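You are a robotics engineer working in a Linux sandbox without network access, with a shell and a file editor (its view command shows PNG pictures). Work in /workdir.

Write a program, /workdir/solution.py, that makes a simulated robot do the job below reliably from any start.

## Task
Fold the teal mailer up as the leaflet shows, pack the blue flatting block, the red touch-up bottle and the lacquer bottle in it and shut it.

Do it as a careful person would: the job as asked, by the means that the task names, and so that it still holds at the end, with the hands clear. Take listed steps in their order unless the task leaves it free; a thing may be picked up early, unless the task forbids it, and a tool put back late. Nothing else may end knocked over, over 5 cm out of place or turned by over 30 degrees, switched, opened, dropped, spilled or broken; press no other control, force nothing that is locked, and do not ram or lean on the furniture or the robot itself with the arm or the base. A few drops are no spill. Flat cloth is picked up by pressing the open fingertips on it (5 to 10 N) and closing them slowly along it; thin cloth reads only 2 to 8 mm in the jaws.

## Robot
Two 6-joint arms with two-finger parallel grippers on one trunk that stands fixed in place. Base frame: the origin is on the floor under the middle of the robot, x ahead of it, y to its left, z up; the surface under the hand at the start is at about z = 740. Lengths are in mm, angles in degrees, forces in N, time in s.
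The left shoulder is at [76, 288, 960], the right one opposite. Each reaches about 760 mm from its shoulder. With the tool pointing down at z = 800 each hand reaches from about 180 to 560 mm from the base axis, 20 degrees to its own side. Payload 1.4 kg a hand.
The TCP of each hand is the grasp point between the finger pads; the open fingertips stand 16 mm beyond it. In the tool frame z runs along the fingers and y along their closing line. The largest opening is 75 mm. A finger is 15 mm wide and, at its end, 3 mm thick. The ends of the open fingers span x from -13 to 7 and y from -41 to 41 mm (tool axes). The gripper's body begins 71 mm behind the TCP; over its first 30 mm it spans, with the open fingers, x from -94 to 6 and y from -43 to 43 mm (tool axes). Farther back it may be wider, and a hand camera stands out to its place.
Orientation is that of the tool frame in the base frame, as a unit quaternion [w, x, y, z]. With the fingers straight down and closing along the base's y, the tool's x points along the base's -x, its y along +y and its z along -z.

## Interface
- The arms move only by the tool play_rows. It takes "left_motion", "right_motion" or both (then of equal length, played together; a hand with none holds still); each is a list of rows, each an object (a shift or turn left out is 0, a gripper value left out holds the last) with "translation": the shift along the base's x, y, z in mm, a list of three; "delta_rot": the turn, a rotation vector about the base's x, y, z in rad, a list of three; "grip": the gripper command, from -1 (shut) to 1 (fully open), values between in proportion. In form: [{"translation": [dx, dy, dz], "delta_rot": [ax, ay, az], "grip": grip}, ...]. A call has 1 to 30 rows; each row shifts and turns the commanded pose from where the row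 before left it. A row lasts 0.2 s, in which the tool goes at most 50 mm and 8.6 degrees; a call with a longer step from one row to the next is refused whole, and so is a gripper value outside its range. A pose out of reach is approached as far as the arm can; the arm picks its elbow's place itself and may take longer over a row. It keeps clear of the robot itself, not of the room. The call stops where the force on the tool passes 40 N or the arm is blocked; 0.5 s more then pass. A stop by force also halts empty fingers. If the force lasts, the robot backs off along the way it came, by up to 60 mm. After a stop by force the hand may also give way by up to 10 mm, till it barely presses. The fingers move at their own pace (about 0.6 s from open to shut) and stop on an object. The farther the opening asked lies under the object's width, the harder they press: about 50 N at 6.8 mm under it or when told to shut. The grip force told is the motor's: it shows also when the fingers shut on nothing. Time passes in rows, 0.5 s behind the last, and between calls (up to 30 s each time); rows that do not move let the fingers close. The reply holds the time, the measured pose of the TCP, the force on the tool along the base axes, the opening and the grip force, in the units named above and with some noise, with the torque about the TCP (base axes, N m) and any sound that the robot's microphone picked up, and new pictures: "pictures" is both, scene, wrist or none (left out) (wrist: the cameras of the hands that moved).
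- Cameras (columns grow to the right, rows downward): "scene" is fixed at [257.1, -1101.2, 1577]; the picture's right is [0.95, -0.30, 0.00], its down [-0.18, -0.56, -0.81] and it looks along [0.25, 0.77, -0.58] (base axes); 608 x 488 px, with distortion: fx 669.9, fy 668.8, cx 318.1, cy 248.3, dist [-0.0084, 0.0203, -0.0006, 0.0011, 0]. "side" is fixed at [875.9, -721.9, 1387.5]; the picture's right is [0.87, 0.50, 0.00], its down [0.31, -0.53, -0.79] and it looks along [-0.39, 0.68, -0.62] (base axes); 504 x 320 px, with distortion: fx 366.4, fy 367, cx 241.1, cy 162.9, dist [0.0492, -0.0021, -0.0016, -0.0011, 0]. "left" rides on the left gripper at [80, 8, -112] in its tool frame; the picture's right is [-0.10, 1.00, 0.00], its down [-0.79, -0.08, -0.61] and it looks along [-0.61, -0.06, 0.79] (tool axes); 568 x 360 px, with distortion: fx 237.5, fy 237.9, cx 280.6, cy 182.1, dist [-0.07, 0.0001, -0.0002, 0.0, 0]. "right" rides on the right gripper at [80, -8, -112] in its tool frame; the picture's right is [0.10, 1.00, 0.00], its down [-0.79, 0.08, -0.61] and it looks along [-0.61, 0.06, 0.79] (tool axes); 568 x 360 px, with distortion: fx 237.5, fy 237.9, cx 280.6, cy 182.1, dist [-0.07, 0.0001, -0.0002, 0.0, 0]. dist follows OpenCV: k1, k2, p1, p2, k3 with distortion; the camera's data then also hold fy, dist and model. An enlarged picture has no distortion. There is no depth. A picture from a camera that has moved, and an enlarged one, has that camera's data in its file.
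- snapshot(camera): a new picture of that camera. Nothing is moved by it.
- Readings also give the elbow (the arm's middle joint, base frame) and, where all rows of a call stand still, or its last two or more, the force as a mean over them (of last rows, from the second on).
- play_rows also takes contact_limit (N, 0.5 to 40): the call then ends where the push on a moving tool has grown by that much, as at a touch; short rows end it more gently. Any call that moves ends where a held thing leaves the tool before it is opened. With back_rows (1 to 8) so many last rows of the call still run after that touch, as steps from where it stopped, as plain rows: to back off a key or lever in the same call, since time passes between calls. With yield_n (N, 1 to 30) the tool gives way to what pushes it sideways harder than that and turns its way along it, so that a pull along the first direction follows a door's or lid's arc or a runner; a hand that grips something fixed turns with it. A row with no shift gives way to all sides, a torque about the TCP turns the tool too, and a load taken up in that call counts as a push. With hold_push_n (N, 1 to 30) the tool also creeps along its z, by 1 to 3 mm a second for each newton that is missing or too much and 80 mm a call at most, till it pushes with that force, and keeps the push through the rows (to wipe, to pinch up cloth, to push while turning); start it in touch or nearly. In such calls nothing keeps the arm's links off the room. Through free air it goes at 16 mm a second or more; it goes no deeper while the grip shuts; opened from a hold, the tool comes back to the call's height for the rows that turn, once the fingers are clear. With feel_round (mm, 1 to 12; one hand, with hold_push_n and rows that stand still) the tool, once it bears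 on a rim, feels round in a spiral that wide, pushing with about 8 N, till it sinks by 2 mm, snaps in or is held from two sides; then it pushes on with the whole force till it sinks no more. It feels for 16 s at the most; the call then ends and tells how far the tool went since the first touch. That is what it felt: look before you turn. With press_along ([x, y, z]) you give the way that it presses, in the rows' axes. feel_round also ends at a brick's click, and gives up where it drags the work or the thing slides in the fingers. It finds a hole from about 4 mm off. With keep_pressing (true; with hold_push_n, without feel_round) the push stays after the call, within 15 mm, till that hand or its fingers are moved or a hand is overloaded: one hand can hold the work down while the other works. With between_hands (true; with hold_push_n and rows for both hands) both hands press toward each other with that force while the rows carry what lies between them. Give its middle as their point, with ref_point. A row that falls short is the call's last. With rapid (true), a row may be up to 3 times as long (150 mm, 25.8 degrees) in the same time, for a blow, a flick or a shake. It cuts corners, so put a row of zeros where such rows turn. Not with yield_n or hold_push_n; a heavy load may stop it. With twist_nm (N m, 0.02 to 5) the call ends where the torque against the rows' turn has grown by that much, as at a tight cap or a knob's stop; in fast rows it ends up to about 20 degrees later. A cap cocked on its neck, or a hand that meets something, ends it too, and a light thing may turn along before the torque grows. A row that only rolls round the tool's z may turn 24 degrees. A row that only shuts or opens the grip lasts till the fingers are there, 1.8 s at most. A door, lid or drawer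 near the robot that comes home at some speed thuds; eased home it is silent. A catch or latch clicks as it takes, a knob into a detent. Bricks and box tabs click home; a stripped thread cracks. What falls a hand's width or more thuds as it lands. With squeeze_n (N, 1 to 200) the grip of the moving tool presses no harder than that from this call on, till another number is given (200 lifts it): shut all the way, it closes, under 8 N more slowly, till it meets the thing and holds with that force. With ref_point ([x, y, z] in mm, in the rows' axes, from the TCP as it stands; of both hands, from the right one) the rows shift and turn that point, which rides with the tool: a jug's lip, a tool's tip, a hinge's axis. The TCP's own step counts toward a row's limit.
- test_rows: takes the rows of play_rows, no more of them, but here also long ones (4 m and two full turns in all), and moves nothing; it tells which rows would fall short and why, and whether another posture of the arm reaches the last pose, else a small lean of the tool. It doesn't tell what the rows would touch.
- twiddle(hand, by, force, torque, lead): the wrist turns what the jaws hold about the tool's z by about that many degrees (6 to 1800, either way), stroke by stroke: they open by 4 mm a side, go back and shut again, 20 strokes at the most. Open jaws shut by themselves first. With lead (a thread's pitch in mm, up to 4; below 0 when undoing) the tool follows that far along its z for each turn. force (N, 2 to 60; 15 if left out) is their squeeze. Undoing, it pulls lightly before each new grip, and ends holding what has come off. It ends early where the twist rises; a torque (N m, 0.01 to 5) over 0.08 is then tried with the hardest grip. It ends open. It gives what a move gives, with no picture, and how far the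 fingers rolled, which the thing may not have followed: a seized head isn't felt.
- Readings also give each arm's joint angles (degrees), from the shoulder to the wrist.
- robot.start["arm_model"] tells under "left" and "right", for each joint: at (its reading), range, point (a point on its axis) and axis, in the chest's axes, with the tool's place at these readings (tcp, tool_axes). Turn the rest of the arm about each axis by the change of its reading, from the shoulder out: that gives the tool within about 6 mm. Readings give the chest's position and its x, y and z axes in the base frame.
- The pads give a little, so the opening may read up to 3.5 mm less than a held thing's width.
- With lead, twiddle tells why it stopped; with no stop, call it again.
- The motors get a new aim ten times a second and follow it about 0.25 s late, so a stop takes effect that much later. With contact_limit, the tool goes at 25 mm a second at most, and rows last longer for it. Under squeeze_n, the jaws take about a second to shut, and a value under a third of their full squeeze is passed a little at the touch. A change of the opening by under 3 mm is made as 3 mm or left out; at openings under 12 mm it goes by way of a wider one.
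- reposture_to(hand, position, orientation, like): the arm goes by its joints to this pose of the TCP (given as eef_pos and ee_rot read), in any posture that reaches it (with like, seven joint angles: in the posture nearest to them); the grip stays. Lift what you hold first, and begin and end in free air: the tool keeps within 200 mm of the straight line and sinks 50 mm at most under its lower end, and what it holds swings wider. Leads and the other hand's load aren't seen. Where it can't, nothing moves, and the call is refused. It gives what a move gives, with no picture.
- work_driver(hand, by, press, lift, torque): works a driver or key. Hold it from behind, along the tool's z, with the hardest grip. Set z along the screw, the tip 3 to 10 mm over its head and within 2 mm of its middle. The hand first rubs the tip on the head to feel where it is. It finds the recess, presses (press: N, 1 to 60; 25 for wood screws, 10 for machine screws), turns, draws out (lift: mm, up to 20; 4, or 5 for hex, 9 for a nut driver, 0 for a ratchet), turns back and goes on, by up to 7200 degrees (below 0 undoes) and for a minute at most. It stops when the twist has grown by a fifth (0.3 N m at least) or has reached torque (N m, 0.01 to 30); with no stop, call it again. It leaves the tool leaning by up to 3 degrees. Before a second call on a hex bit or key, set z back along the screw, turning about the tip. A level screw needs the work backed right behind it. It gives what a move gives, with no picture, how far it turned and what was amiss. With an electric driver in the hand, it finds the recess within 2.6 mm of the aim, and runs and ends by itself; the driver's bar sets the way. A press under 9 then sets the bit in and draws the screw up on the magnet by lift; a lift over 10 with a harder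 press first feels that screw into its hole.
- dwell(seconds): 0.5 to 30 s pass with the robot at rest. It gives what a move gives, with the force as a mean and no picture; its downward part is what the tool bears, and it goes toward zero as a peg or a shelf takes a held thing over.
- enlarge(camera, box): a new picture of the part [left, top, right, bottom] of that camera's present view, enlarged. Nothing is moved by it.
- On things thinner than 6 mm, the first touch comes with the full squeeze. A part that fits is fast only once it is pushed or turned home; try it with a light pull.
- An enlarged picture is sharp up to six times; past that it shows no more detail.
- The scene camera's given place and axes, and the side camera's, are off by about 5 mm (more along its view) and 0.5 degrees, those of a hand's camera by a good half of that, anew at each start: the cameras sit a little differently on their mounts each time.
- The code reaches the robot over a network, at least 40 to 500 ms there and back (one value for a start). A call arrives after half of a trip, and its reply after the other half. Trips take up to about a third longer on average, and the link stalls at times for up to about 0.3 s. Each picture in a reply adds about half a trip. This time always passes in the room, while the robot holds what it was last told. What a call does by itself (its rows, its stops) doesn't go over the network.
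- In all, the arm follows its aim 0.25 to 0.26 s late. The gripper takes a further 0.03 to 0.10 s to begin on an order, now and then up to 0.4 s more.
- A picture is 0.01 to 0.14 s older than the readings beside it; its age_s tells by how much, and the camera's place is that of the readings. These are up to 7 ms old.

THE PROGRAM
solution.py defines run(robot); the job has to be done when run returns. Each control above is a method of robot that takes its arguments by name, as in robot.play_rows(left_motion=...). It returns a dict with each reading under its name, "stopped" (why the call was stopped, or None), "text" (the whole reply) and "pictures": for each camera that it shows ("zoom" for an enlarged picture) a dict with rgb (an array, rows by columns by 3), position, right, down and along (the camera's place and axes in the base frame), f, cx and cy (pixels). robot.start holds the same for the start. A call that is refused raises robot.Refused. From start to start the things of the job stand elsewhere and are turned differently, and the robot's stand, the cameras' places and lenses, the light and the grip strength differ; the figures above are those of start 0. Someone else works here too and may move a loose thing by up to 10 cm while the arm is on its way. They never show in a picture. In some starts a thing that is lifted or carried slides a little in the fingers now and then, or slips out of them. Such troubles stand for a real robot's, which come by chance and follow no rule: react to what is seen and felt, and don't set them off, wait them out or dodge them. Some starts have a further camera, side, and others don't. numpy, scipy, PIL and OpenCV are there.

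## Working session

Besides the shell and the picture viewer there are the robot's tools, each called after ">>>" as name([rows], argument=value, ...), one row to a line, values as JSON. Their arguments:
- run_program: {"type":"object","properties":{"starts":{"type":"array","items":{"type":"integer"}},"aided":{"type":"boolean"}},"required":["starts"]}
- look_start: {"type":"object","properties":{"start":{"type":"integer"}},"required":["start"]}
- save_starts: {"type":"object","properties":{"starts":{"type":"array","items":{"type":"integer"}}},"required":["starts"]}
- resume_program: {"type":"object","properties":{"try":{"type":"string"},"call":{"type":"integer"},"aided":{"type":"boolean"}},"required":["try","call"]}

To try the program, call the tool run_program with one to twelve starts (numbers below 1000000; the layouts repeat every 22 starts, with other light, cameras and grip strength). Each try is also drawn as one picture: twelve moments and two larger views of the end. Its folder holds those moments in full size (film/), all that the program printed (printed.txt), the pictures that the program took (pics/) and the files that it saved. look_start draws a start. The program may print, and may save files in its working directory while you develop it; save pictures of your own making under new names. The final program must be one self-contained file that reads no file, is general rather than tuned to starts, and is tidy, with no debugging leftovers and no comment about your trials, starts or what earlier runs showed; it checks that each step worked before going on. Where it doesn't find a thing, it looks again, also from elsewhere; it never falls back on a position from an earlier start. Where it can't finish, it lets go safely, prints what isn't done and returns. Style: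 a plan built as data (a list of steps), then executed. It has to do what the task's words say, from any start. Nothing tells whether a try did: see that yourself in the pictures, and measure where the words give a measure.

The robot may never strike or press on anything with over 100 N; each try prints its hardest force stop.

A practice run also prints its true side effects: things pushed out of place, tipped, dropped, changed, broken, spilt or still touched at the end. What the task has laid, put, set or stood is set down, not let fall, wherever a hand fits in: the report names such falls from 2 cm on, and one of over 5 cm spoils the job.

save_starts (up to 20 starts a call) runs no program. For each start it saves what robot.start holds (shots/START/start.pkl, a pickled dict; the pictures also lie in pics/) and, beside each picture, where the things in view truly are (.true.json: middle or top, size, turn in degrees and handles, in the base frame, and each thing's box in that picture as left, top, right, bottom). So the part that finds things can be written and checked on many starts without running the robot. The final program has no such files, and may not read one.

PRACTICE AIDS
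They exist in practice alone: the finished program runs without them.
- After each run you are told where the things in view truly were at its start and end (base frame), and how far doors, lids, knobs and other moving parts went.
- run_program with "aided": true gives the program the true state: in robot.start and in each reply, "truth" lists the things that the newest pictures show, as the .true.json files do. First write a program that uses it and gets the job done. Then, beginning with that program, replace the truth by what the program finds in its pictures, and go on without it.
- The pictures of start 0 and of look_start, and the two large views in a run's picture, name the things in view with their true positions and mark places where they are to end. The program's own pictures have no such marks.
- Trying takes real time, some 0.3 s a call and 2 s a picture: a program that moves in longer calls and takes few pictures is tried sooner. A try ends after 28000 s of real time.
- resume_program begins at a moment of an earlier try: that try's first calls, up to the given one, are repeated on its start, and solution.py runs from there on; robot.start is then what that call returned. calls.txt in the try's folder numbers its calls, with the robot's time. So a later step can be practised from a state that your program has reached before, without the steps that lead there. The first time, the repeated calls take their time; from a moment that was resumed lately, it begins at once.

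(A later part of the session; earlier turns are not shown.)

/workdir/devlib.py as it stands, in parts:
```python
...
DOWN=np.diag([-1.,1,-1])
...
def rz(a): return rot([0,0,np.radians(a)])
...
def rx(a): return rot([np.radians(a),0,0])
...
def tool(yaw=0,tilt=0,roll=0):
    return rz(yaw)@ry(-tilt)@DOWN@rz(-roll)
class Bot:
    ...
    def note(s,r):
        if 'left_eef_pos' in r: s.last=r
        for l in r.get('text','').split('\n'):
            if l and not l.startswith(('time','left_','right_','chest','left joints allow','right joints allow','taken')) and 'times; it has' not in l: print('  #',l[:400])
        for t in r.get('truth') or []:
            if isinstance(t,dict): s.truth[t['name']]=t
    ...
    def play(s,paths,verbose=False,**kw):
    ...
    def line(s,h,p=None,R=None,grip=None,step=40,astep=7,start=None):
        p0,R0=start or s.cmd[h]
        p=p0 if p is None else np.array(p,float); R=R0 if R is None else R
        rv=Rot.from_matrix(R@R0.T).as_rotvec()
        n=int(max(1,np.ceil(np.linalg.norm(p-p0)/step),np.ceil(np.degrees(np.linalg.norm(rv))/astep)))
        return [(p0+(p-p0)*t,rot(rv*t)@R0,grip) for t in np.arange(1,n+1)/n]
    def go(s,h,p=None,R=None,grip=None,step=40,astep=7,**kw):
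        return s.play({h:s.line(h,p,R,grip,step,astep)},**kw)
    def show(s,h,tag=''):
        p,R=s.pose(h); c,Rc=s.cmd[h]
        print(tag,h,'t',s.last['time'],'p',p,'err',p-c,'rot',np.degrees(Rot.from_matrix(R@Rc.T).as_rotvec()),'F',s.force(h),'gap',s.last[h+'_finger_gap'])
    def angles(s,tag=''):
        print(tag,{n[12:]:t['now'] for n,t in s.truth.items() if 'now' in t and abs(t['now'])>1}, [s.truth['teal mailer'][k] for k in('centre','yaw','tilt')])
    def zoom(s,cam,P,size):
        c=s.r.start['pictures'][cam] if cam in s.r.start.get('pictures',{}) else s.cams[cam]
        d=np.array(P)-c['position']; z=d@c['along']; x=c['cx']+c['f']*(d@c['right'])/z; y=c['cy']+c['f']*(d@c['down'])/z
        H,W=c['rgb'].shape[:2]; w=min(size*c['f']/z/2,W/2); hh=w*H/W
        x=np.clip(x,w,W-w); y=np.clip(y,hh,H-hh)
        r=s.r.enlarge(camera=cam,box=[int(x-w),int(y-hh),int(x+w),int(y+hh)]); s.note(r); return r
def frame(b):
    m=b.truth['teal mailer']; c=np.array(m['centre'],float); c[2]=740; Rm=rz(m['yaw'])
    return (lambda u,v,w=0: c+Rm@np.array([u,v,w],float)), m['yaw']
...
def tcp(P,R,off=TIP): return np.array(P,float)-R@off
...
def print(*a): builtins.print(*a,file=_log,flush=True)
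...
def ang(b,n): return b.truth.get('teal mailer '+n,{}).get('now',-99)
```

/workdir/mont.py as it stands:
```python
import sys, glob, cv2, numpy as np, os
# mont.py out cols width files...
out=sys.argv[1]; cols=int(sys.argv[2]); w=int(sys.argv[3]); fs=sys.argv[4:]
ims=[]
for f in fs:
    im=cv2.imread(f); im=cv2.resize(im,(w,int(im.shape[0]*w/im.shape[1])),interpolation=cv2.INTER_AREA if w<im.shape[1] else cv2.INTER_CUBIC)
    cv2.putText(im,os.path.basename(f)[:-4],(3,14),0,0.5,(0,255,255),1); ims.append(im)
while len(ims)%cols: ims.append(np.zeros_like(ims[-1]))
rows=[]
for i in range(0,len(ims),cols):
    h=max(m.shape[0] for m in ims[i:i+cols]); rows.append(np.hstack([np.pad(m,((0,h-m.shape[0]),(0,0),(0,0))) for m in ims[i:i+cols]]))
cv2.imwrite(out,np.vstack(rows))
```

>>> run_program(starts=[14], aided=true)

```text
start 14: the program ran to its end; ended at 45 s after 28 calls; force stops 0; side effects: none; picture: runs/018_start14/film.png
truly, at the start (base frame, mm): teal mailer middle [458.0, 70.0, 741.0], turned -79.0 degrees; blue flatting block middle [618.0, -130.0, 750.0], turned 114.0 degrees; teal mailer inside top [462.0, 71.0, 743.0], turned -79.0 degrees; red touch-up bottle middle [536.0, 385.0, 760.0], turned 116.0 degrees; lacquer bottle middle [636.0, 336.0, 760.0], turned 73.0 degrees; teal mailer right front ear middle [399.0, -47.0, 741.0], turned to -0.0 degrees (shut 90.0, open 0.0); teal mailer left front ear middle [360.0, 158.0, 741.0], turned to -0.0 degrees (shut 90.0, open 0.0); teal mailer left inner wall middle [422.0, 256.0, 741.0], turned to -0.0 degrees (shut 90.0, open 0.0); teal mailer front wall middle [378.0, 55.0, 741.0], turned to 0.0 degrees (shut 90.0, open 0.0); teal mailer left wall top middle [429.0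, 222.0, 741.0], turned to -0.0 degrees (shut 90.0, open 0.0); teal mailer right outer wall middle [480.0, -46.0, 741.0], turned to -0.0 degrees (shut 90.0, open 0.0); teal mailer right wall top middle [487.0, -81.0, 741.0], turned to -0.0 degrees (shut 90.0, open 0.0); teal mailer right inner wall middle [493.0, -115.0, 741.0], turned to -0.0 degrees (shut 90.0, open 0.0); teal mailer left outer wall middle [435.0, 187.0, 741.0], turned to -0.0 degrees (shut 90.0, open 0.0); teal mailer right back ear middle [556.0, -17.0, 741.0], turned to 0.0 degrees (shut 90.0, open 0.0); teal mailer left back ear middle [517.0, 187.0, 741.0], turned to 0.0 degrees (shut 90.0, open 0.0)
truly, at the end (base frame, mm): teal mailer middle [448.0, 46.0, 742.0], turned -80.0 degrees; blue flatting block middle [618.0, -130.0, 750.0], turned 114.0 degrees; teal mailer inside top [452.0, 46.0, 743.0], turned -80.0 degrees; red touch-up bottle middle [536.0, 385.0, 760.0], turned 116.0 degrees; lacquer bottle middle [636.0, 336.0, 760.0], turned 73.0 degrees; teal mailer front wall middle [368.0, 32.0, 742.0], turned to 0.1 degrees (shut 90.0, open 0.0); teal mailer left front ear middle [352.0, 135.0, 742.0], turned to 0.0 degrees (shut 90.0, open 0.0); teal mailer left outer wall middle [428.0, 162.0, 742.0], turned to 0.0 degrees (shut 90.0, open 0.0); teal mailer left wall top middle [422.0, 198.0, 742.0], turned to 0.0 degrees (shut 90.0, open 0.0); teal mailer back wall middle [529.0, 59.0, 742.0], turned to 0.0 degrees (shut 90.0, open 0.0); teal mailer left back ear middle [510.0, 162.0, 742.0], turned to 0.1 degrees (shut 90.0, open 0.0); teal mailer left inner wall middle [416.0, 232.0, 742.0], turned to 0.0 degrees (shut 90.0, open 0.0); teal mailer right front ear middle [387.0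, -70.0, 742.0], turned to 0.1 degrees (shut 90.0, open 0.0); teal mailer right outer wall middle [468.0, -71.0, 742.0], turned to -0.0 degrees (shut 90.0, open 0.0); teal mailer right back ear middle [545.0, -43.0, 742.0], turned to 0.0 degrees (shut 90.0, open 0.0); teal mailer right wall top middle [474.0, -106.0, 742.0], turned to 0.0 degrees (shut 90.0, open 0.0)
truly, parts that move: teal mailer right front ear turns from 90 (shut) to 0 (open) degrees: -0 at the start, -0 to 0.1 on the way, 0.1 at the end; teal mailer left front ear turns from 90 (shut) to 0 (open) degrees: -0 at the start, -0 to -0 on the way, 0 at the end; teal mailer left inner wall turns from 90 (shut) to 0 (open) degrees: -0 at the start, -0 to -0 on the way, 0 at the end; teal mailer front wall turns from 90 (shut) to 0 (open) degrees: 0 at the start, 0 to 0.1 on the way, 0.1 at the end; teal mailer left wall top turns from 90 (shut) to 0 (open) degrees: -0 at the start, -0 to -0 on the way, 0 at the end; teal mailer right outer wall turns from 90 (shut) to 0 (open) degrees: -0 at the start, -0 to -0 on the way, -0 at the end; teal mailer right wall top turns from 90 (shut) to 0 (open) degrees: -0 at the start, -0 to -0 on the way, 0 at the end; teal mailer right inner wall turns from 90 (shut) to 0 (open) degrees: -0 at the start, -0 to -0 on the way, 0 at the end
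```

```bash
cd /workdir && cat runs/018_start14/log.txt; python3 mont.py tmp/m.png 3 480 $(ls runs/018_start14/pics/*.png | sort | sed -n '5,10p')
```

```text
 left t 4.7 p [456.7  71.8 760.7] err [ 2.3 -0.3 10.2] rot [-0.2 -0.2  0.2] F [-1.   0.1  4.5] gap 75.0
 left t 6.4 p [434.6  43.  761.2] err [17.2  0.9 10.7] rot [-0.8 -2.9  0.7] F [ 1.9 -0.3  1.7] gap 75.0
 {} [[448.0, 58.0, 742.0], -79.0, 0]
 left t 7.9 p [407.2  21.6 761.2] err [16.8 -2.5 10.7] rot [-1.2 -3.   0.6] F [1.4 0.2 2.2] gap 75.0
 {} [[436.0, 48.0, 741.0], -79.0, 0]
 left t 8.9 p [393.8  13.5 761. ] err [18.4 -2.6 10.5] rot [-1.2 -3.2  0.6] F [2.6 0.4 3.5] gap 75.0
 {} [[429.0, 44.0, 741.0], -79.0, 0]
 left t 17.0 p [341.9  74.1 752.5] err [-1.4  0.9  1.9] rot [ 0.3 -0.1 -0. ] F [-0.5  0.8  0.3] gap 75.0
 {} [[429.0, 44.0, 742.0], -79.0, 0]
10 left t 18.2 p [337.   71.8 756.4] err [-0.9 -0.3 -2.7] rot [ 0.2  0.1 -0. ] F [ 1.1 -0.6 -0.6] gap 60.0
 {} [[434.0, 44.0, 742.0], -79.0, 0]
20 left t 19.3 p [333.4  71.3 763.4] err [-1.  -0.2 -2.9] rot [ 0.3  0.3 -0.1] F [-0.1  0.5 -0.6] gap 45.1
 {} [[440.0, 45.0, 742.0], -80.0, 0]
32 left t 20.4 p [333.7  72.1 771.7] err [-0.2  0.7 -3. ] rot [ 0.2  0.1 -0. ] F [ 0.2 -2.3 -0.3] gap 29.9
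 {} [[448.0, 46.0, 742.0], -80.0, 0]
45 left t 21.6 p [334.6  72.9 780. ] err [-1.9  1.  -2.5] rot [0.4 0.2 0. ] F [-0.7 -0.2 -0.6] gap 15.0
 {} [[448.0, 46.0, 742.0], -80.0, 0]
60 left t 22.6 p [340.5  74.1 785.4] err [-2.9  0.9 -3.7] rot [0.4 0.1 0. ] F [-0.5  0.2 -1. ] gap 0.0
 {} [[448.0, 46.0, 742.0], -80.0, 0]
60 left t 24.0 p [341.3  75.  785.4] err [-2.1  1.8 -2.7] rot [0.5 0.2 0.1] F [ 0.8 -0.2 -0.4] gap 0.0
held {} [[448.0, 46.0, 742.0], -80.0, 0]
free {} [[448.0, 46.0, 742.0], -80.0, 0]
90 left t 29.0 p [371.2  78.3 796.8] err [-1.1 -0.5  0.8] rot [ 0.  -0.2 -0.1] F [-1.9  2.2  0.5] gap 0.0
held {} [[448.0, 46.0, 742.0], -80.0, 0]
free {} [[448.0, 46.0, 742.0], -80.0, 0]
115 left t 33.5 p [397.3  83.2 791.5] err [ 0.5 -0.4  1. ] rot [ 0.4 -0.2 -0.4] F [-3.   1.1  0.4] gap 0.0
held {} [[448.0, 46.0, 742.0], -80.0, 0]
free {} [[448.0, 46.0, 742.0], -80.0, 0]
 {} [[448.0, 46.0, 742.0], -80.0, 0]
 {} [[448.0, 46.0, 742.0], -80.0, 0]
  # left hand out of reach, approached as far as the arm can: row 2 (row 2: joint 4 at its end (1 is at the shoulder); short by 30.0 mm and 0.0 degrees)
 {} [[448.0, 46.0, 742.0], -80.0, 0]
```

View /workdir/tmp/m.png

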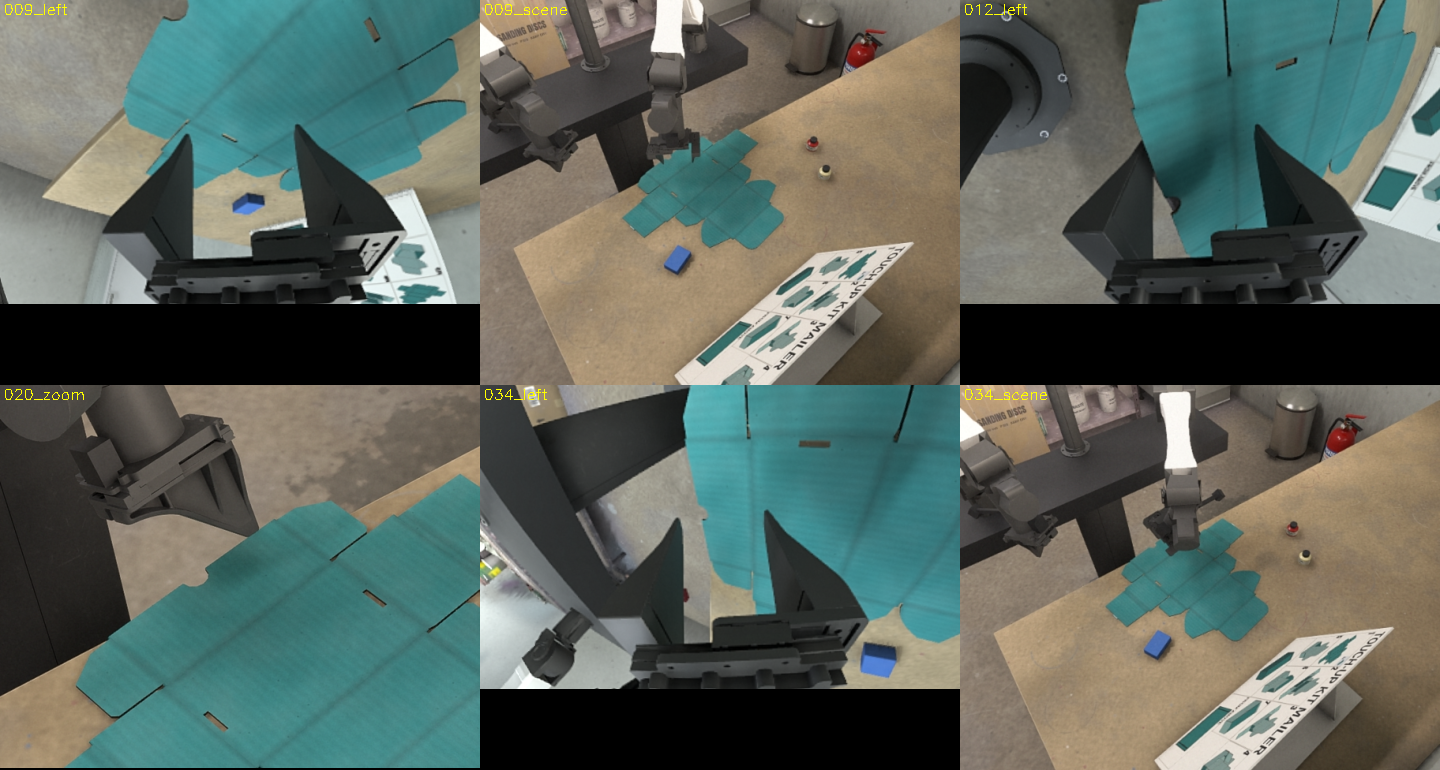

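```bash
cd /workdir && cat > e.py <<'E'
def G(gap): return gap/37.5-1
def run(robot):
    b=Bot(robot); M,yaw=frame(b); U=-50
    def pose(gap,th,v,w,U=U):   # outer fingertip at (v,w)
        R=rz(yaw)@rx(th)@DOWN; return (tcp(M(U,v,w),R,np.array([0,-gap/2,16])),R,G(gap))
    RR=tool(40,30,0)
    b.play({'left':b.line('left',*pose(75,30,-130,40)),'right':b.line('right',tcp(M(75,10,40),RR),RR,-1)})
    b.go('right',tcp(M(75,10,8),RR)); b.go('right',tcp(M(75,10,-22),RR),step=4); b.show('right')
    M,yaw=frame(b); th=30
    b.go('left',*pose(75,th,-130,-22),step=10); b.go('left',*pose(75,th,-103,-22),step=6); b.show('left'); b.angles()
    def E(ph,d=22):
        t=np.radians(ph); return np.array([-49-65*np.cos(t),65*np.sin(t)])+d*np.array([np.sin(np.radians(th)),-np.cos(np.radians(th))])
    for g,ph in((75,10),(75,20),(60,32),(45,45),(20,60)):
        e=E(ph); b.go('left',*pose(g,th,e[0]+10,e[1]),step=5); b.show('left',ph); b.angles()
    b.go('left',grip=-1); b.show('left'); b.angles()
    b.zoom('scene',M(0,-60,30),350)
    def held(ph,r=43):
        t=np.radians(ph); R=rz(yaw)@rx(90-ph)@DOWN; return (tcp(M(U,-49-r*np.cos(t),r*np.sin(t)-3),R),R)
    a=60
    for top in (60,90,115):
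        b.play({'left':[held(x) for x in np.linspace(a,top,2+int((top-a)/6))]}); b.show('left',top); b.angles('held')
        b.go('left',grip=G(70)); b.angles('free'); a=top
        if top<115: b.go('left',grip=-1)
    for i in range(2): b.note(robot.dwell(seconds=4)); b.angles()
    b.go('left',b.cmd['left'][0]+[-30,0,50],pictures='both'); b.angles()
E
cat devlib.py e.py > solution.py; cat runs/018_start14/calls.txt | head -10
```

```text
1 2.3 s play_rows
2 3.1 s play_rows
3 4.7 s play_rows
4 6.4 s play_rows
5 7.9 s play_rows
6 8.9 s play_rows
7 9.8 s play_rows
8 10.9 s play_rows
9 13.4 s play_rows
10 15.5 s play_rows
```

>>> resume_program(try="018_start14", call=8, aided=true)

```text
start 14: the program crashed; ended at 36 s after 19 calls; force stops 0; side effects: kit box front is still touched; kit box right side is still touched; picture: runs/019_start14/film.png
truly, at the start (base frame, mm): teal mailer middle [458.0, 70.0, 741.0], turned -79.0 degrees; blue flatting block middle [618.0, -130.0, 750.0], turned 114.0 degrees; teal mailer inside top [462.0, 71.0, 743.0], turned -79.0 degrees; red touch-up bottle middle [536.0, 385.0, 760.0], turned 116.0 degrees; lacquer bottle middle [636.0, 336.0, 760.0], turned 73.0 degrees; teal mailer right front ear middle [399.0, -47.0, 741.0], turned to -0.0 degrees (shut 90.0, open 0.0); teal mailer left front ear middle [360.0, 158.0, 741.0], turned to -0.0 degrees (shut 90.0, open 0.0); teal mailer left inner wall middle [422.0, 256.0, 741.0], turned to -0.0 degrees (shut 90.0, open 0.0); teal mailer front wall middle [378.0, 55.0, 741.0], turned to 0.0 degrees (shut 90.0, open 0.0); teal mailer left wall top middle [429.0, 222.0, 741.0], turned to -0.0 degrees (shut 90.0, open 0.0); teal mailer right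 outer wall middle [480.0, -46.0, 741.0], turned to -0.0 degrees (shut 90.0, open 0.0); teal mailer right wall top middle [487.0, -81.0, 741.0], turned to -0.0 degrees (shut 90.0, open 0.0); teal mailer right inner wall middle [493.0, -115.0, 741.0], turned to -0.0 degrees (shut 90.0, open 0.0); teal mailer left outer wall middle [435.0, 187.0, 741.0], turned to -0.0 degrees (shut 90.0, open 0.0); teal mailer right back ear middle [556.0, -17.0, 741.0], turned to 0.0 degrees (shut 90.0, open 0.0); teal mailer left back ear middle [517.0, 187.0, 741.0], turned to 0.0 degrees (shut 90.0, open 0.0)
truly, at the end (base frame, mm): teal mailer middle [467.0, 61.0, 741.0], turned -82.0 degrees; blue flatting block middle [618.0, -130.0, 750.0], turned 114.0 degrees; teal mailer inside top [471.0, 62.0, 743.0], turned -82.0 degrees; red touch-up bottle middle [536.0, 385.0, 760.0], turned 116.0 degrees; lacquer bottle middle [636.0, 336.0, 760.0], turned 73.0 degrees; teal mailer right outer wall middle [484.0, -56.0, 741.0], turned to 0.0 degrees (shut 90.0, open 0.0); teal mailer front wall middle [388.0, 50.0, 750.0], turned to 15.3 degrees (shut 90.0, open 0.0); teal mailer right wall top middle [489.0, -91.0, 742.0], turned to 0.0 degrees (shut 90.0, open 0.0); teal mailer right front ear middle [404.0, -53.0, 750.0], turned to 1.1 degrees (shut 90.0, open 0.0); teal mailer right back ear middle [561.0, -30.0, 742.0], turned to 1.2 degrees (shut 90.0, open 0.0); teal mailer left front ear middle [374.0, 153.0, 750.0], turned to 0.0 degrees (shut 90.0, open 0.0); teal mailer right inner wall middle [494.0, -126.0, 742.0], turned to 0.0 degrees (shut 90.0, open 0.0); teal mailer back wall middle [548.0, 73.0, 742.0], turned to 0.0 degrees (shut 90.0, open 0.0); teal mailer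 left outer wall middle [450.0, 179.0, 742.0], turned to 0.4 degrees (shut 90.0, open 0.0); teal mailer right lid wing middle [640.0, -13.0, 742.0], turned to 1.1 degrees (shut 90.0, open 0.0); teal mailer left wall top middle [445.0, 214.0, 742.0], turned to 0.0 degrees (shut 90.0, open 0.0)
truly, parts that move: teal mailer right front ear turns from 90 (shut) to 0 (open) degrees: -0 at the start, -0 to 3.1 on the way, 1.1 at the end; teal mailer left front ear turns from 90 (shut) to 0 (open) degrees: -0 at the start, -0 to -0 on the way, 0 at the end; teal mailer left inner wall turns from 90 (shut) to 0 (open) degrees: -0 at the start, -0 to -0 on the way, -0 at the end; teal mailer front wall turns from 90 (shut) to 0 (open) degrees: 0 at the start, 0 to 57 on the way, 15.3 at the end; teal mailer left wall top turns from 90 (shut) to 0 (open) degrees: -0 at the start, -0 to 0.1 on the way, 0 at the end; teal mailer right outer wall turns from 90 (shut) to 0 (open) degrees: -0 at the start, -0 to 3.7 on the way, 0 at the end; teal mailer right wall top turns from 90 (shut) to 0 (open) degrees: -0 at the start, -0 to 0.1 on the way, 0 at the end; teal mailer right inner wall turns from 90 (shut) to 0 (open) degrees: -0 at the start, -0 to -0 on the way, 0 at the end
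Traceback (most recent call last):
  File "solution.py", line 100, in run
    b.play({'left':[held(x) for x in np.linspace(a,top,2+int((top-a)/6))]}); b.show('left',top); b.angles('held')
    ~~~~~~^^^^^^^^^^^^^^^^^^^^^^^^^^^^^^^^^^^^^^^^^^^^^^^^^^^^^^^^^^^^^^^^^
  File "solution.py", line 40, in play
    r=s.r.play_rows(**a,**k); s.note(r)
Refused: row 1 steps farther than a row can; nothing moved
```

```bash
cd /workdir && cat runs/019_start14/log.txt; cat runs/019_start14/calls.txt | tail -12
```

```text
 right t 16.5 p [463.2 -21.4 768.2] err [16.2 11.5 36.3] rot [ 3.  -4.1 -0.1] F [-4.1 -2.5 11.6] gap 0.0
 left t 20.3 p [353.7  83.7 756.3] err [-1.1 -1.9  5.7] rot [ 0.2  0.2 -0.3] F [-1.2  0.1  0.9] gap 75.0
 {} [[442.0, 53.0, 742.0], -78.0, 0]
10 left t 22.0 p [360.   88.2 763. ] err [-5.5  0.3 -1.8] rot [ 0.6  1.4 -0.3] F [-0.3 -0.6 -1. ] gap 75.0
 {'front wall': 1.6, 'right front ear': 1.5, 'right outer wall': 1.8, 'right back ear': 1.7, 'right lid wing': 1.5} [[445.0, 55.0, 744.0], -79.0, 2]
  # left hand out of reach, approached as far as the arm can: row 2 (row 2: the arm would meet the other arm; short by 4.0 mm and 0.0 degrees)
20 left t 23.1 p [360.1  88.2 765.2] err [0. 0. 0.] rot [0. 0. 0.] F [-0.4  0.7 -0.8] gap 75.0
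 {'front wall': 1.9, 'right front ear': 2.1, 'right outer wall': 2.5, 'right back ear': 2.3, 'right lid wing': 2.0} [[445.0, 55.0, 745.0], -79.0, 2]
  # left hand out of reach, approached as far as the arm can: row 1 (row 1: the arm would meet the other arm; short by 4.0 mm and 0.0 degrees)
32 left t 24.0 p [359.1  90.  764.5] err [0. 0. 0.] rot [0. 0. 0.] F [ 0.2  0.7 -0.8] gap 60.2
 {'front wall': 2.9, 'right front ear': 2.4, 'right outer wall': 2.9, 'right back ear': 2.7, 'right lid wing': 2.1} [[450.0, 56.0, 746.0], -81.0, 3]
  # left hand out of reach, approached as far as the arm can: row 1 (row 1: the arm would meet the other arm; short by 5.0 mm and 0.0 degrees)
45 left t 25.4 p [357.5  91.5 764.6] err [0. 0. 0.] rot [0. 0. 0.] F [-1.7  0.6 -0.8] gap 45.2
 {'front wall': 3.9, 'right front ear': 3.1, 'right outer wall': 3.7, 'right back ear': 3.4, 'right lid wing': 2.4} [[454.0, 58.0, 747.0], -83.0, 4]
  # left hand out of reach, approached as far as the arm can: row 1 (row 1: the arm would meet the other arm; short by 4.0 mm and 0.0 degrees)
60 left t 26.3 p [352.6  92.  762.3] err [0. 0. 0.] rot [0. 0. 0.] F [-4.2 -0.7 -1.2] gap 22.1
 {'front wall': 10.3, 'right front ear': 1.2, 'right back ear': 1.1, 'right lid wing': 1.2} [[459.0, 59.0, 741.0], -85.0, 0]
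 left t 27.4 p [375.4  93.6 795.8] err [22.8  1.6 33.5] rot [ 2.9 -8.1 -0.3] F [-4.8  1.  12. ] gap 2.7
 {'front wall': 51.5, 'right front ear': 1.2, 'right back ear': 1.1, 'right lid wing': 1.1} [[469.0, 61.0, 741.0], -85.0, 0]
  # left hand out of reach, approached as far as the arm can: row 1 (row 1: the arm would meet the other arm; short by 27.0 mm and 4.0 degrees)
60 left t 28.5 p [375.6  93.5 795.9] err [0. 0. 0.] rot [0. 0. 0.] F [-2.7  1.3 10.8] gap 2.7
held {'front wall': 51.7, 'right front ear': 1.1, 'right back ear': 1.1, 'right lid wing': 1.1} [[469.0, 61.0, 741.0], -85.0, 0]
free {'front wall': 24.0, 'right front ear': 1.1, 'right back ear': 1.2, 'right lid wing': 1.1} [[469.0, 61.0, 741.0], -85.0, 0]
  # left hand out of reach, approached as far as the arm can: row 3 (row 3: the arm would meet the other arm; short by 5.0 mm and 5.0 degrees)
90 left t 32.6 p [379.9  84.4 795.4] err [0. 0. 0.] rot [0. 0. 0.] F [ 2.2 -0.6  6.8] gap 2.7
held {'front wall': 57.0, 'right front ear': 1.1, 'right back ear': 1.2, 'right lid wing': 1.1} [[468.0, 61.0, 741.0], -83.0, 0]
free {'front wall': 27.7, 'right front ear': 1.1, 'right back ear': 1.2, 'right lid wing': 1.1} [[468.0, 61.0, 742.0], -83.0, 0]
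15 23.1 s play_rows
16 24.0 s play_rows
17 25.4 s play_rows
18 26.3 s play_rows
19 27.4 s play_rows
20 27.5 s enlarge
21 28.5 s play_rows
22 30.0 s play_rows
23 31.3 s play_rows
24 32.6 s play_rows
25 34.1 s play_rows
26 35.5 s play_rows
```

View /workdir/runs/019_start14/film.png

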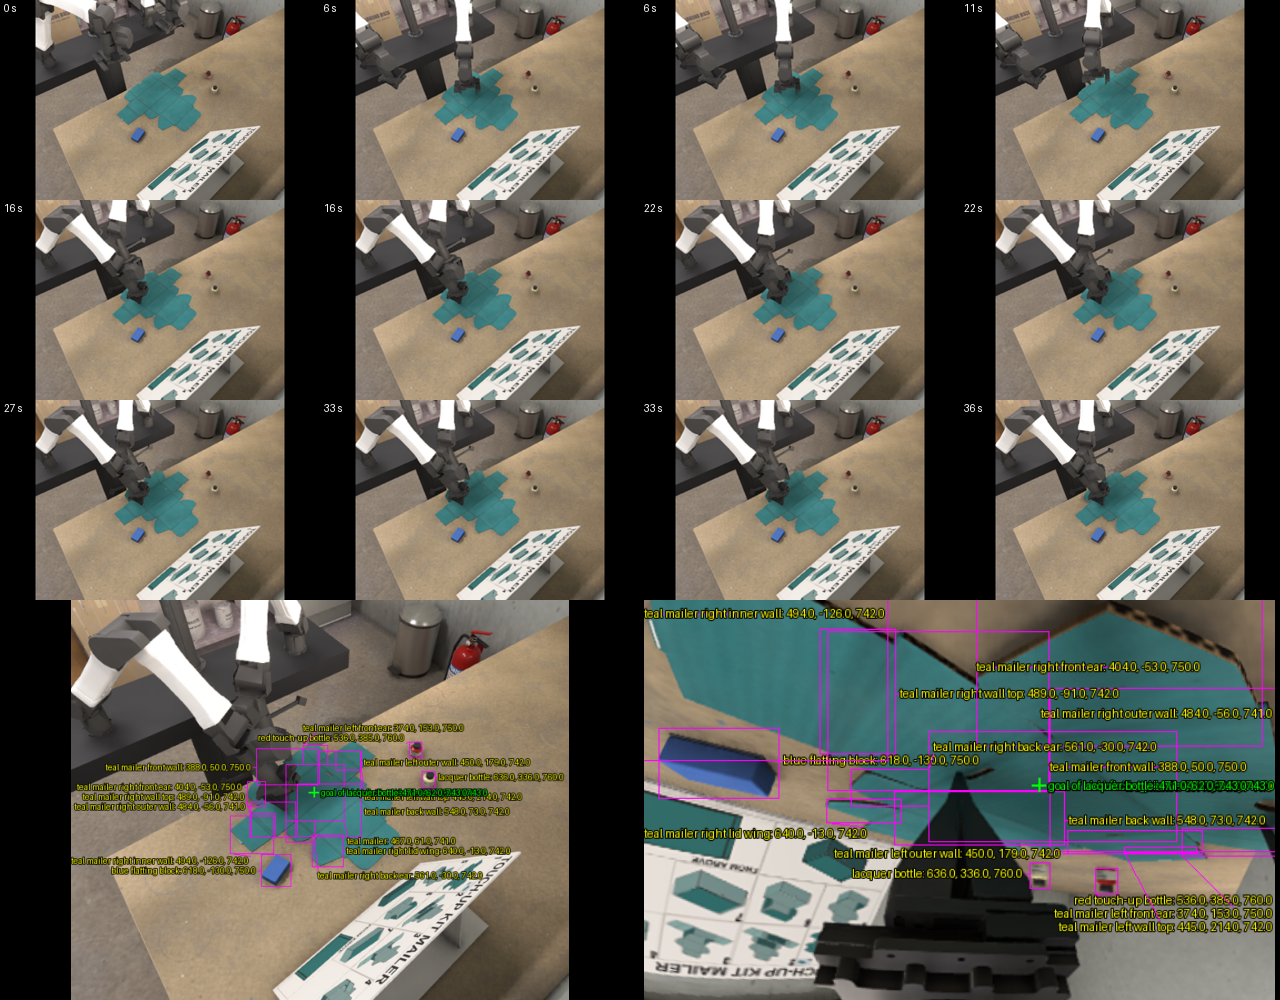

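```bash
cd /workdir
cat > e.py <<'E'
def G(gap): return gap/37.5-1
def run(robot):
    b=Bot(robot); M,yaw=frame(b); U=-45
    for i in range(2): b.note(robot.dwell(seconds=4)); b.angles()
    b.go('right',b.cmd['right'][0]+[-20,-30,60]); b.go('right',[300,-330,900]); b.angles()
    M,yaw=frame(b)
    def held(ph,r=43,dz=-3):
        t=np.radians(ph); R=rz(yaw)@rx(90-ph)@DOWN; return (tcp(M(U,-49-r*np.cos(t),r*np.sin(t)+dz),R),R)
    b.go('left',*held(45,50,2),G(60)); b.go('left',grip=-1); b.show('left'); b.angles()
    def arc(a0,a1,r=47):
        b.play({'left':[held(x,r) for x in np.linspace(a0,a1,2+int(abs(a1-a0)/6))]}); b.show('left',a1); b.angles('   '); print('    T',b.last['left_wrist_torque'])
    arc(45,90); arc(90,60)
    b.go('left',b.cmd['left'][0]+[0,0,70],pictures='scene'); b.angles('air')
    yaw=-40; c=np.array([375,20,740])+rz(yaw)@[0,49,0]; M=lambda u,v,w=0: c+rz(yaw)@np.array([u,v,w],float)
    b.go('left',*held(60,47,60),step=20,astep=5); b.go('left',*held(60,47),step=10); b.angles('down')
    a=60
    for top,back in ((90,55),(110,65),(130,78),(150,90),(60,75),(150,90)):
        arc(a,top); arc(top,back); b.go('left',grip=G(60),pictures='scene'); b.angles('FREE'); b.go('left',grip=-1); a=back
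    b.go('left',grip=G(60))
    for i in range(2): b.note(robot.dwell(seconds=10)); b.angles()
E
cat devlib.py e.py > solution.py
```

```text
(no output)
```

>>> resume_program(try="019_start14", call=25, aided=true)

```text
start 14: the program ran to its end; ended at 132 s after 38 calls; force stops 0; side effects: none; picture: runs/020_start14/film.png
truly, at the start (base frame, mm): teal mailer middle [458.0, 70.0, 741.0], turned -79.0 degrees; blue flatting block middle [618.0, -130.0, 750.0], turned 114.0 degrees; teal mailer inside top [462.0, 71.0, 743.0], turned -79.0 degrees; red touch-up bottle middle [536.0, 385.0, 760.0], turned 116.0 degrees; lacquer bottle middle [636.0, 336.0, 760.0], turned 73.0 degrees; teal mailer right front ear middle [399.0, -47.0, 741.0], turned to -0.0 degrees (shut 90.0, open 0.0); teal mailer left front ear middle [360.0, 158.0, 741.0], turned to -0.0 degrees (shut 90.0, open 0.0); teal mailer left inner wall middle [422.0, 256.0, 741.0], turned to -0.0 degrees (shut 90.0, open 0.0); teal mailer front wall middle [378.0, 55.0, 741.0], turned to 0.0 degrees (shut 90.0, open 0.0); teal mailer left wall top middle [429.0, 222.0, 741.0], turned to -0.0 degrees (shut 90.0, open 0.0); teal mailer right outer wall middle [480.0, -46.0, 741.0], turned to -0.0 degrees (shut 90.0, open 0.0); teal mailer right wall top middle [487.0, -81.0, 741.0], turned to -0.0 degrees (shut 90.0, open 0.0); teal mailer right inner wall middle [493.0, -115.0, 741.0], turned to -0.0 degrees (shut 90.0, open 0.0); teal mailer left outer wall middle [435.0, 187.0, 741.0], turned to -0.0 degrees (shut 90.0, open 0.0); teal mailer right back ear middle [556.0, -17.0, 741.0], turned to 0.0 degrees (shut 90.0, open 0.0); teal mailer left back ear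 middle [517.0, 187.0, 741.0], turned to 0.0 degrees (shut 90.0, open 0.0)
truly, at the end (base frame, mm): teal mailer middle [408.0, 50.0, 742.0], turned -41.0 degrees; blue flatting block middle [618.0, -130.0, 750.0], turned 114.0 degrees; teal mailer inside top [411.0, 53.0, 743.0], turned -41.0 degrees; red touch-up bottle middle [536.0, 385.0, 760.0], turned 116.0 degrees; lacquer bottle middle [636.0, 336.0, 760.0], turned 73.0 degrees; teal mailer front wall middle [372.0, 9.0, 773.0], turned to 79.4 degrees (shut 90.0, open 0.0); teal mailer left front ear middle [294.0, 77.0, 772.0], turned to -1.4 degrees (shut 90.0, open 0.0); teal mailer left outer wall middle [319.0, 128.0, 742.0], turned to 0.2 degrees (shut 90.0, open 0.0); teal mailer left wall top middle [293.0, 152.0, 742.0], turned to 0.1 degrees (shut 90.0, open 0.0); teal mailer left back ear middle [383.0, 179.0, 742.0], turned to 1.3 degrees (shut 90.0, open 0.0); teal mailer back wall middle [462.0, 111.0, 742.0], turned to -0.0 degrees (shut 90.0, open 0.0); teal mailer left inner wall middle [266.0, 175.0, 742.0], turned to -0.0 degrees (shut 90.0, open 0.0); teal mailer right front ear middle [450.0, -60.0, 772.0], turned to -1.2 degrees (shut 90.0, open 0.0); teal mailer right outer wall middle [497.0, -28.0, 742.0], turned to -0.0 degrees (shut 90.0, open 0.0); teal mailer right back ear middle [539.0, 42.0, 742.0], turned to 1.1 degrees (shut 90.0, open 0.0); teal mailer right wall top middle [524.0, -52.0, 742.0], turned to 0.1 degrees (shut 90.0, open 0.0)
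truly, parts that move: teal mailer right front ear turns from 90 (shut) to 0 (open) degrees: -0 at the start, -6.2 to 3.1 on the way, -1.2 at the end; teal mailer left front ear turns from 90 (shut) to 0 (open) degrees: -0 at the start, -6.8 to -0 on the way, -1.4 at the end; teal mailer left inner wall turns from 90 (shut) to 0 (open) degrees: -0 at the start, -0 to -0 on the way, -0 at the end; teal mailer front wall turns from 90 (shut) to 0 (open) degrees: 0 at the start, 0 to 140.7 on the way, 79.4 at the end; teal mailer left wall top turns from 90 (shut) to 0 (open) degrees: -0 at the start, -0 to 0.1 on the way, 0.1 at the end; teal mailer right outer wall turns from 90 (shut) to 0 (open) degrees: -0 at the start, -1.3 to 3.7 on the way, -0 at the end; teal mailer right wall top turns from 90 (shut) to 0 (open) degrees: -0 at the start, -0 to 0.1 on the way, 0.1 at the end; teal mailer right inner wall turns from 90 (shut) to 0 (open) degrees: -0 at the start, -0 to 0.1 on the way, 0.1 at the end
```

```bash
cd /workdir && sed "s/'right front ear': [-0-9.]*,\? \?//; s/'left front ear': [-0-9.]*,\? \?//;s/'right back ear': [-0-9.]*,\? \?//;s/'right lid wing': [-0-9.]*,\? \?//" runs/020_start14/log.txt
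```

```text
 {'front wall': 27.7, } [[468.0, 61.0, 742.0], -83.0, 0]
 {'front wall': 27.7, } [[468.0, 61.0, 742.0], -83.0, 0]
 {'front wall': 27.4, } [[459.0, 54.0, 742.0], -85.0, 0]
 left t 49.8 p [361.   90.2 792.5] err [ 1.2 -0.3  3.8] rot [-0.5 -1.   1.6] F [0.9 1.3 0. ] gap 2.4
 {'front wall': 42.8, } [[465.0, 52.0, 742.0], -86.0, 0]
90 left t 52.3 p [412.6  95.1 812.9] err [ 6.3  0.5 12.9] rot [ 1.1 -2.7  0.6] F [-1.8 -0.8  5. ] gap 2.4
    {'front wall': 85.6, } [[471.0, 49.0, 743.0], -87.0, 1]
    T [0.23, -0.23, 0.1]
60 left t 54.4 p [382.   89.7 802.6] err [ 7.1 -2.1 11. ] rot [ 0.1 -1.9  1.1] F [-1.7 -1.8  5. ] gap 2.4
    {'front wall': 57.6, } [[471.0, 49.0, 742.0], -86.0, 0]
    T [0.19, -0.06, 0.07]
air {'front wall': 49.1, 'back wall': 1.8, } [[458.0, 54.0, 784.0], -87.0, 11]
down {'front wall': 61.5, } [[408.0, 54.0, 742.0], -41.0, 0]
90 left t 62.4 p [340.7  49.7 812.4] err [ 0.2  0.8 12.4] rot [ 0.  -0.3  0.1] F [ 0.5 -1.3  7.3] gap 2.4
    {'front wall': 90.8, } [[409.0, 54.0, 743.0], -42.0, 1]
    T [0.18, -0.05, -0.02]
55 left t 64.5 p [317.   19.4 803.2] err [-0.3 -1.8 14.6] rot [-0.4 -0.9 -0.3] F [-2.1  0.7  5.8] gap 2.4
    {'front wall': 55.4, } [[409.0, 54.0, 742.0], -42.0, 0]
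    T [0.08, -0.13, -0.01]
FREE {'front wall': 45.8, } [[410.0, 55.0, 742.0], -42.0, 0]
110 left t 70.5 p [357.   71.  813.2] err [ 2.6  5.6 17. ] rot [ 0.4 -0.6  1. ] F [1.4 2.2 7.8] gap 2.0
    {'front wall': 108.2, } [[413.0, 63.0, 745.0], -40.0, 3]
    T [0.25, 0.01, -0.07]
65 left t 73.0 p [325.5  28.8 811.6] err [ 2.1  0.3 17.5] rot [ 0.  -1.3 -0.4] F [-1.7  0.1  7.5] gap 2.0
    {'front wall': 63.1, } [[413.0, 60.0, 742.0], -42.0, 0]
    T [0.1, -0.04, 0.07]
FREE {'front wall': 54.1, } [[413.0, 61.0, 742.0], -42.0, 0]
130 left t 78.9 p [361.1  80.5 789.3] err [-5.5  0.6  4. ] rot [0.7 1.8 0.7] F [-1.5  0.1  2.4] gap 2.6
    {'front wall': 132.0, } [[408.0, 56.0, 744.0], -39.0, 2]
    T [0.16, 0.02, -0.01]
78 left t 81.6 p [330.3  40.  804. ] err [-1.8  1.1  5.4] rot [-0.4  0.2  0.6] F [-1.1  1.9  4.2] gap 2.6
    {'front wall': 80.3, } [[407.0, 53.0, 743.0], -41.0, 1]
    T [0.1, -0.01, 0.02]
FREE {'front wall': 67.5, } [[407.0, 53.0, 742.0], -41.0, 0]
150 left t 87.7 p [371.5  89.4 788. ] err [-4.1 -1.3 19.5] rot [1.  3.3 1. ] F [-1.2  0.3  6. ] gap 2.6
    {'right outer wall': -1.3, 'front wall': 140.7, 'back wall': 9.4, 'left outer wall': 1.4, 'left back ear': 1.4, 'left lid wing': 1.4} [[414.0, 58.0, 750.0], -38.0, 9]
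    T [0.42, -0.08, -0.12]
90 left t 90.8 p [339.   50.6 799.8] err [-1.5  1.7 -0.2] rot [-0.   0.9  0.6] F [-1.8  2.1  1.7] gap 2.4
    {'front wall': 92.0, 'left back ear': 1.4, 'left lid wing': 1.4} [[409.0, 54.0, 742.0], -41.0, 0]
    T [0.01, 0.04, -0.07]
FREE {'front wall': 76.2, 'left back ear': 1.4, 'left lid wing': 1.4} [[409.0, 54.0, 742.0], -41.0, 0]
60 left t 95.5 p [320.2  22.5 796.4] err [-0.1 -2.3  4.8] rot [-1.3 -0.5  0.5] F [-0.7  1.7  2.4] gap 2.4
    {'front wall': 62.4, 'left back ear': 1.3, 'left lid wing': 1.4} [[406.0, 48.0, 742.0], -41.0, 0]
    T [0.01, 0.0, -0.04]
75 left t 97.0 p [329.6  33.2 800.1] err [-0.4 -3.2  2.2] rot [-0.6 -0.7  0.7] F [ 2.1 -1.7  1.1] gap 2.4
    {'front wall': 76.5, 'left back ear': 1.3, 'left lid wing': 1.4} [[406.0, 48.0, 742.0], -41.0, 0]
    T [0.0, -0.06, -0.01]
FREE {'front wall': 76.2, 'left back ear': 1.3, 'left lid wing': 1.4} [[406.0, 48.0, 742.0], -41.0, 0]
150 left t 103.1 p [371.4  87.4 787.1] err [-4.2 -3.3 18.6] rot [0.6 3.5 1.1] F [-0.3 -0.7  4.9] gap 2.4
    {'front wall': 140.7, 'back wall': 10.2, 'left outer wall': 1.3, 'left back ear': 1.4, 'left lid wing': 1.4} [[416.0, 55.0, 751.0], -38.0, 10]
    T [0.38, -0.1, -0.08]
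90 left t 106.2 p [339.2  48.9 797. ] err [-1.3 -0.  -3. ] rot [-0.4  0.9  0.8] F [0.1 0.  1.9] gap 2.4
    {'front wall': 92.1, 'left back ear': 1.4, 'left lid wing': 1.4} [[410.0, 51.0, 742.0], -41.0, 0]
    T [-0.07, -0.08, 0.09]
FREE {'front wall': 79.4, 'left back ear': 1.4, 'left lid wing': 1.4} [[410.0, 51.0, 742.0], -41.0, 0]
 {'front wall': 79.4, 'left back ear': 1.3, 'left lid wing': 1.4} [[408.0, 50.0, 742.0], -41.0, 0]
 {'front wall': 79.4, 'left back ear': 1.3, 'left lid wing': 1.4} [[408.0, 50.0, 742.0], -41.0, 0]
```

```bash
cd /workdir
grep -n "" runs/020_start14/calls.txt | sed -n '34,44p'; cat > e.py <<'E'
def G(gap): return gap/37.5-1
def run(robot):
    b=Bot(robot); U=-45
    yaw=-40; c=np.array([375,20,740])+rz(yaw)@[0,49,0]; M=lambda u,v,w=0: c+rz(yaw)@np.array([u,v,w],float)
    def held(ph,r=43,dz=-3):
        t=np.radians(ph); R=rz(yaw)@rx(90-ph)@DOWN; return (tcp(M(U,-49-r*np.cos(t),r*np.sin(t)+dz),R),R)
    def arc(a0,a1,r=54):
        b.play({'left':[held(x,r) for x in np.linspace(a0,a1,2+int(abs(a1-a0)/7))]}); print(a1,ang(b,'front wall'),b.last['time'])
    b.go('left',*held(50,54)); b.go('left',grip=-1); a=50
    def free(back):
        b.go('left',grip=G(60)); print('FREE',ang(b,'front wall')); b.go('left',grip=-1)
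    arc(50,90); b.note(robot.dwell(seconds=25)); arc(90,55); free(55)
    for i in range(4): arc(55,90); arc(90,55)
    free(55)
    arc(55,120); arc(120,65); free(65)
    arc(65,120); b.note(robot.dwell(seconds=25)); arc(120,70); free(70)
    arc(70,138); arc(138,75); free(75)
    arc(75,138); b.note(robot.dwell(seconds=25)); arc(138,80); free(80)
    for i in range(2):
        arc(80,152); b.note(robot.dwell(seconds=5)); arc(152,85); free(85)
    arc(85,40); arc(40,70); free(70)
E
cat devlib.py e.py > solution.py
```

```text
34:34 55.4 s play_rows
35:35 58.2 s play_rows
36:36 60.3 s play_rows
37:37 62.4 s play_rows
38:38 64.5 s play_rows
39:39 66.2 s play_rows
40:40 67.6 s play_rows
41:41 70.5 s play_rows
42:42 73.0 s play_rows
43:43 74.2 s play_rows
44:44 75.8 s play_rows
```

>>> resume_program(try="020_start14", call=39, aided=true)

```text
start 14: the program ran to its end; ended at 240 s after 49 calls; force stops 0; side effects: kit box front is still touched; picture: runs/021_start14/film.png
truly, at the start (base frame, mm): teal mailer middle [458.0, 70.0, 741.0], turned -79.0 degrees; blue flatting block middle [618.0, -130.0, 750.0], turned 114.0 degrees; teal mailer inside top [462.0, 71.0, 743.0], turned -79.0 degrees; red touch-up bottle middle [536.0, 385.0, 760.0], turned 116.0 degrees; lacquer bottle middle [636.0, 336.0, 760.0], turned 73.0 degrees; teal mailer right front ear middle [399.0, -47.0, 741.0], turned to -0.0 degrees (shut 90.0, open 0.0); teal mailer left front ear middle [360.0, 158.0, 741.0], turned to -0.0 degrees (shut 90.0, open 0.0); teal mailer left inner wall middle [422.0, 256.0, 741.0], turned to -0.0 degrees (shut 90.0, open 0.0); teal mailer front wall middle [378.0, 55.0, 741.0], turned to 0.0 degrees (shut 90.0,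 open 0.0); teal mailer left wall top middle [429.0, 222.0, 741.0], turned to -0.0 degrees (shut 90.0, open 0.0); teal mailer right outer wall middle [480.0, -46.0, 741.0], turned to -0.0 degrees (shut 90.0, open 0.0); teal mailer right wall top middle [487.0, -81.0, 741.0], turned to -0.0 degrees (shut 90.0, open 0.0); teal mailer right inner wall middle [493.0, -115.0, 741.0], turned to -0.0 degrees (shut 90.0, open 0.0); teal mailer left outer wall middle [435.0, 187.0, 741.0], turned to -0.0 degrees (shut 90.0, open 0.0); teal mailer right back ear middle [556.0, -17.0, 741.0], turned to 0.0 degrees (shut 90.0, open 0.0); teal mailer left back ear middle [517.0, 187.0, 741.0], turned to 0.0 degrees (shut 90.0, open 0.0)
truly, at the end (base frame, mm): teal mailer middle [408.0, 42.0, 742.0], turned -45.0 degrees; blue flatting block middle [618.0, -130.0, 750.0], turned 114.0 degrees; teal mailer inside top [411.0, 44.0, 743.0], turned -45.0 degrees; red touch-up bottle middle [536.0, 385.0, 760.0], turned 116.0 degrees; lacquer bottle middle [636.0, 336.0, 760.0], turned 73.0 degrees; teal mailer front wall middle [365.0, -1.0, 772.0], turned to 69.5 degrees (shut 90.0, open 0.0); teal mailer left front ear middle [290.0, 71.0, 769.0], turned to -7.8 degrees (shut 90.0, open 0.0); teal mailer left outer wall middle [324.0, 125.0, 742.0], turned to 0.5 degrees (shut 90.0, open 0.0); teal mailer left wall top middle [299.0, 151.0, 742.0], turned to 0.0 degrees (shut 90.0, open 0.0); teal mailer left back ear middle [391.0, 172.0, 742.0], turned to 1.3 degrees (shut 90.0, open 0.0); teal mailer left inner wall middle [274.0, 175.0, 742.0], turned to -0.0 degrees (shut 90.0, open 0.0); teal mailer back wall middle [466.0, 99.0, 742.0], turned to -0.4 degrees (shut 90.0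, open 0.0); teal mailer right front ear middle [438.0, -75.0, 770.0], turned to -4.9 degrees (shut 90.0, open 0.0); teal mailer right outer wall middle [492.0, -42.0, 742.0], turned to 0.6 degrees (shut 90.0, open 0.0); teal mailer right back ear middle [538.0, 25.0, 742.0], turned to 0.9 degrees (shut 90.0, open 0.0); teal mailer right wall top middle [517.0, -67.0, 742.0], turned to 0.1 degrees (shut 90.0, open 0.0)
truly, parts that move: teal mailer right front ear turns from 90 (shut) to 0 (open) degrees: -0 at the start, -20.4 to 1.1 on the way, -4.9 at the end; teal mailer left front ear turns from 90 (shut) to 0 (open) degrees: -0 at the start, -20.4 to -0 on the way, -7.8 at the end; teal mailer left inner wall turns from 90 (shut) to 0 (open) degrees: -0 at the start, -0 to -0 on the way, -0 at the end; teal mailer front wall turns from 90 (shut) to 0 (open) degrees: 0 at the start, 0 to 145.6 on the way, 69.5 at the end; teal mailer left wall top turns from 90 (shut) to 0 (open) degrees: -0 at the start, -0 to 0.1 on the way, 0 at the end; teal mailer right outer wall turns from 90 (shut) to 0 (open) degrees: -0 at the start, -2.3 to 2.4 on the way, 0.6 at the end; teal mailer right wall top turns from 90 (shut) to 0 (open) degrees: -0 at the start, -0 to 0.1 on the way, 0.1 at the end; teal mailer right inner wall turns from 90 (shut) to 0 (open) degrees: -0 at the start, -0 to 0.1 on the way, 0.1 at the end
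```

```bash
cd /workdir && cat runs/021_start14/log.txt | tr '\n' ';'
```

```text
90 93.6 70.5;55 57.1 98.5;FREE 54.2;90 91.6 103.1;55 57.6 105.2;90 91.9 107.3;55 57.3 109.4;90 91.9 111.5;55 57.3 113.6;90 91.9 115.7;55 57.5 117.8;FREE 54.2;120 119.9 123.2;65 68.3 125.7;FREE 61.4;120 120.5 130.8;70 73.8 158.9;FREE 71.1;138 137.6 164.4;75 78.7 167.2;FREE 75.7;138 137.8 172.7;80 83.2 201.1;FREE 82.2;  # left hand out of reach, approached as far as the arm can: row 12 (row 12: joint 4 at its end (1 is at the shoulder); short by 4.0 mm and 3.0 degrees);152 141.3 206.7;85 85.1 215.3;FREE 84.9;152 142.3 221.3;85 85.5 229.9;FREE 85.5;40 51.6 235.0;70 69.0 236.9;FREE 69.3;
```

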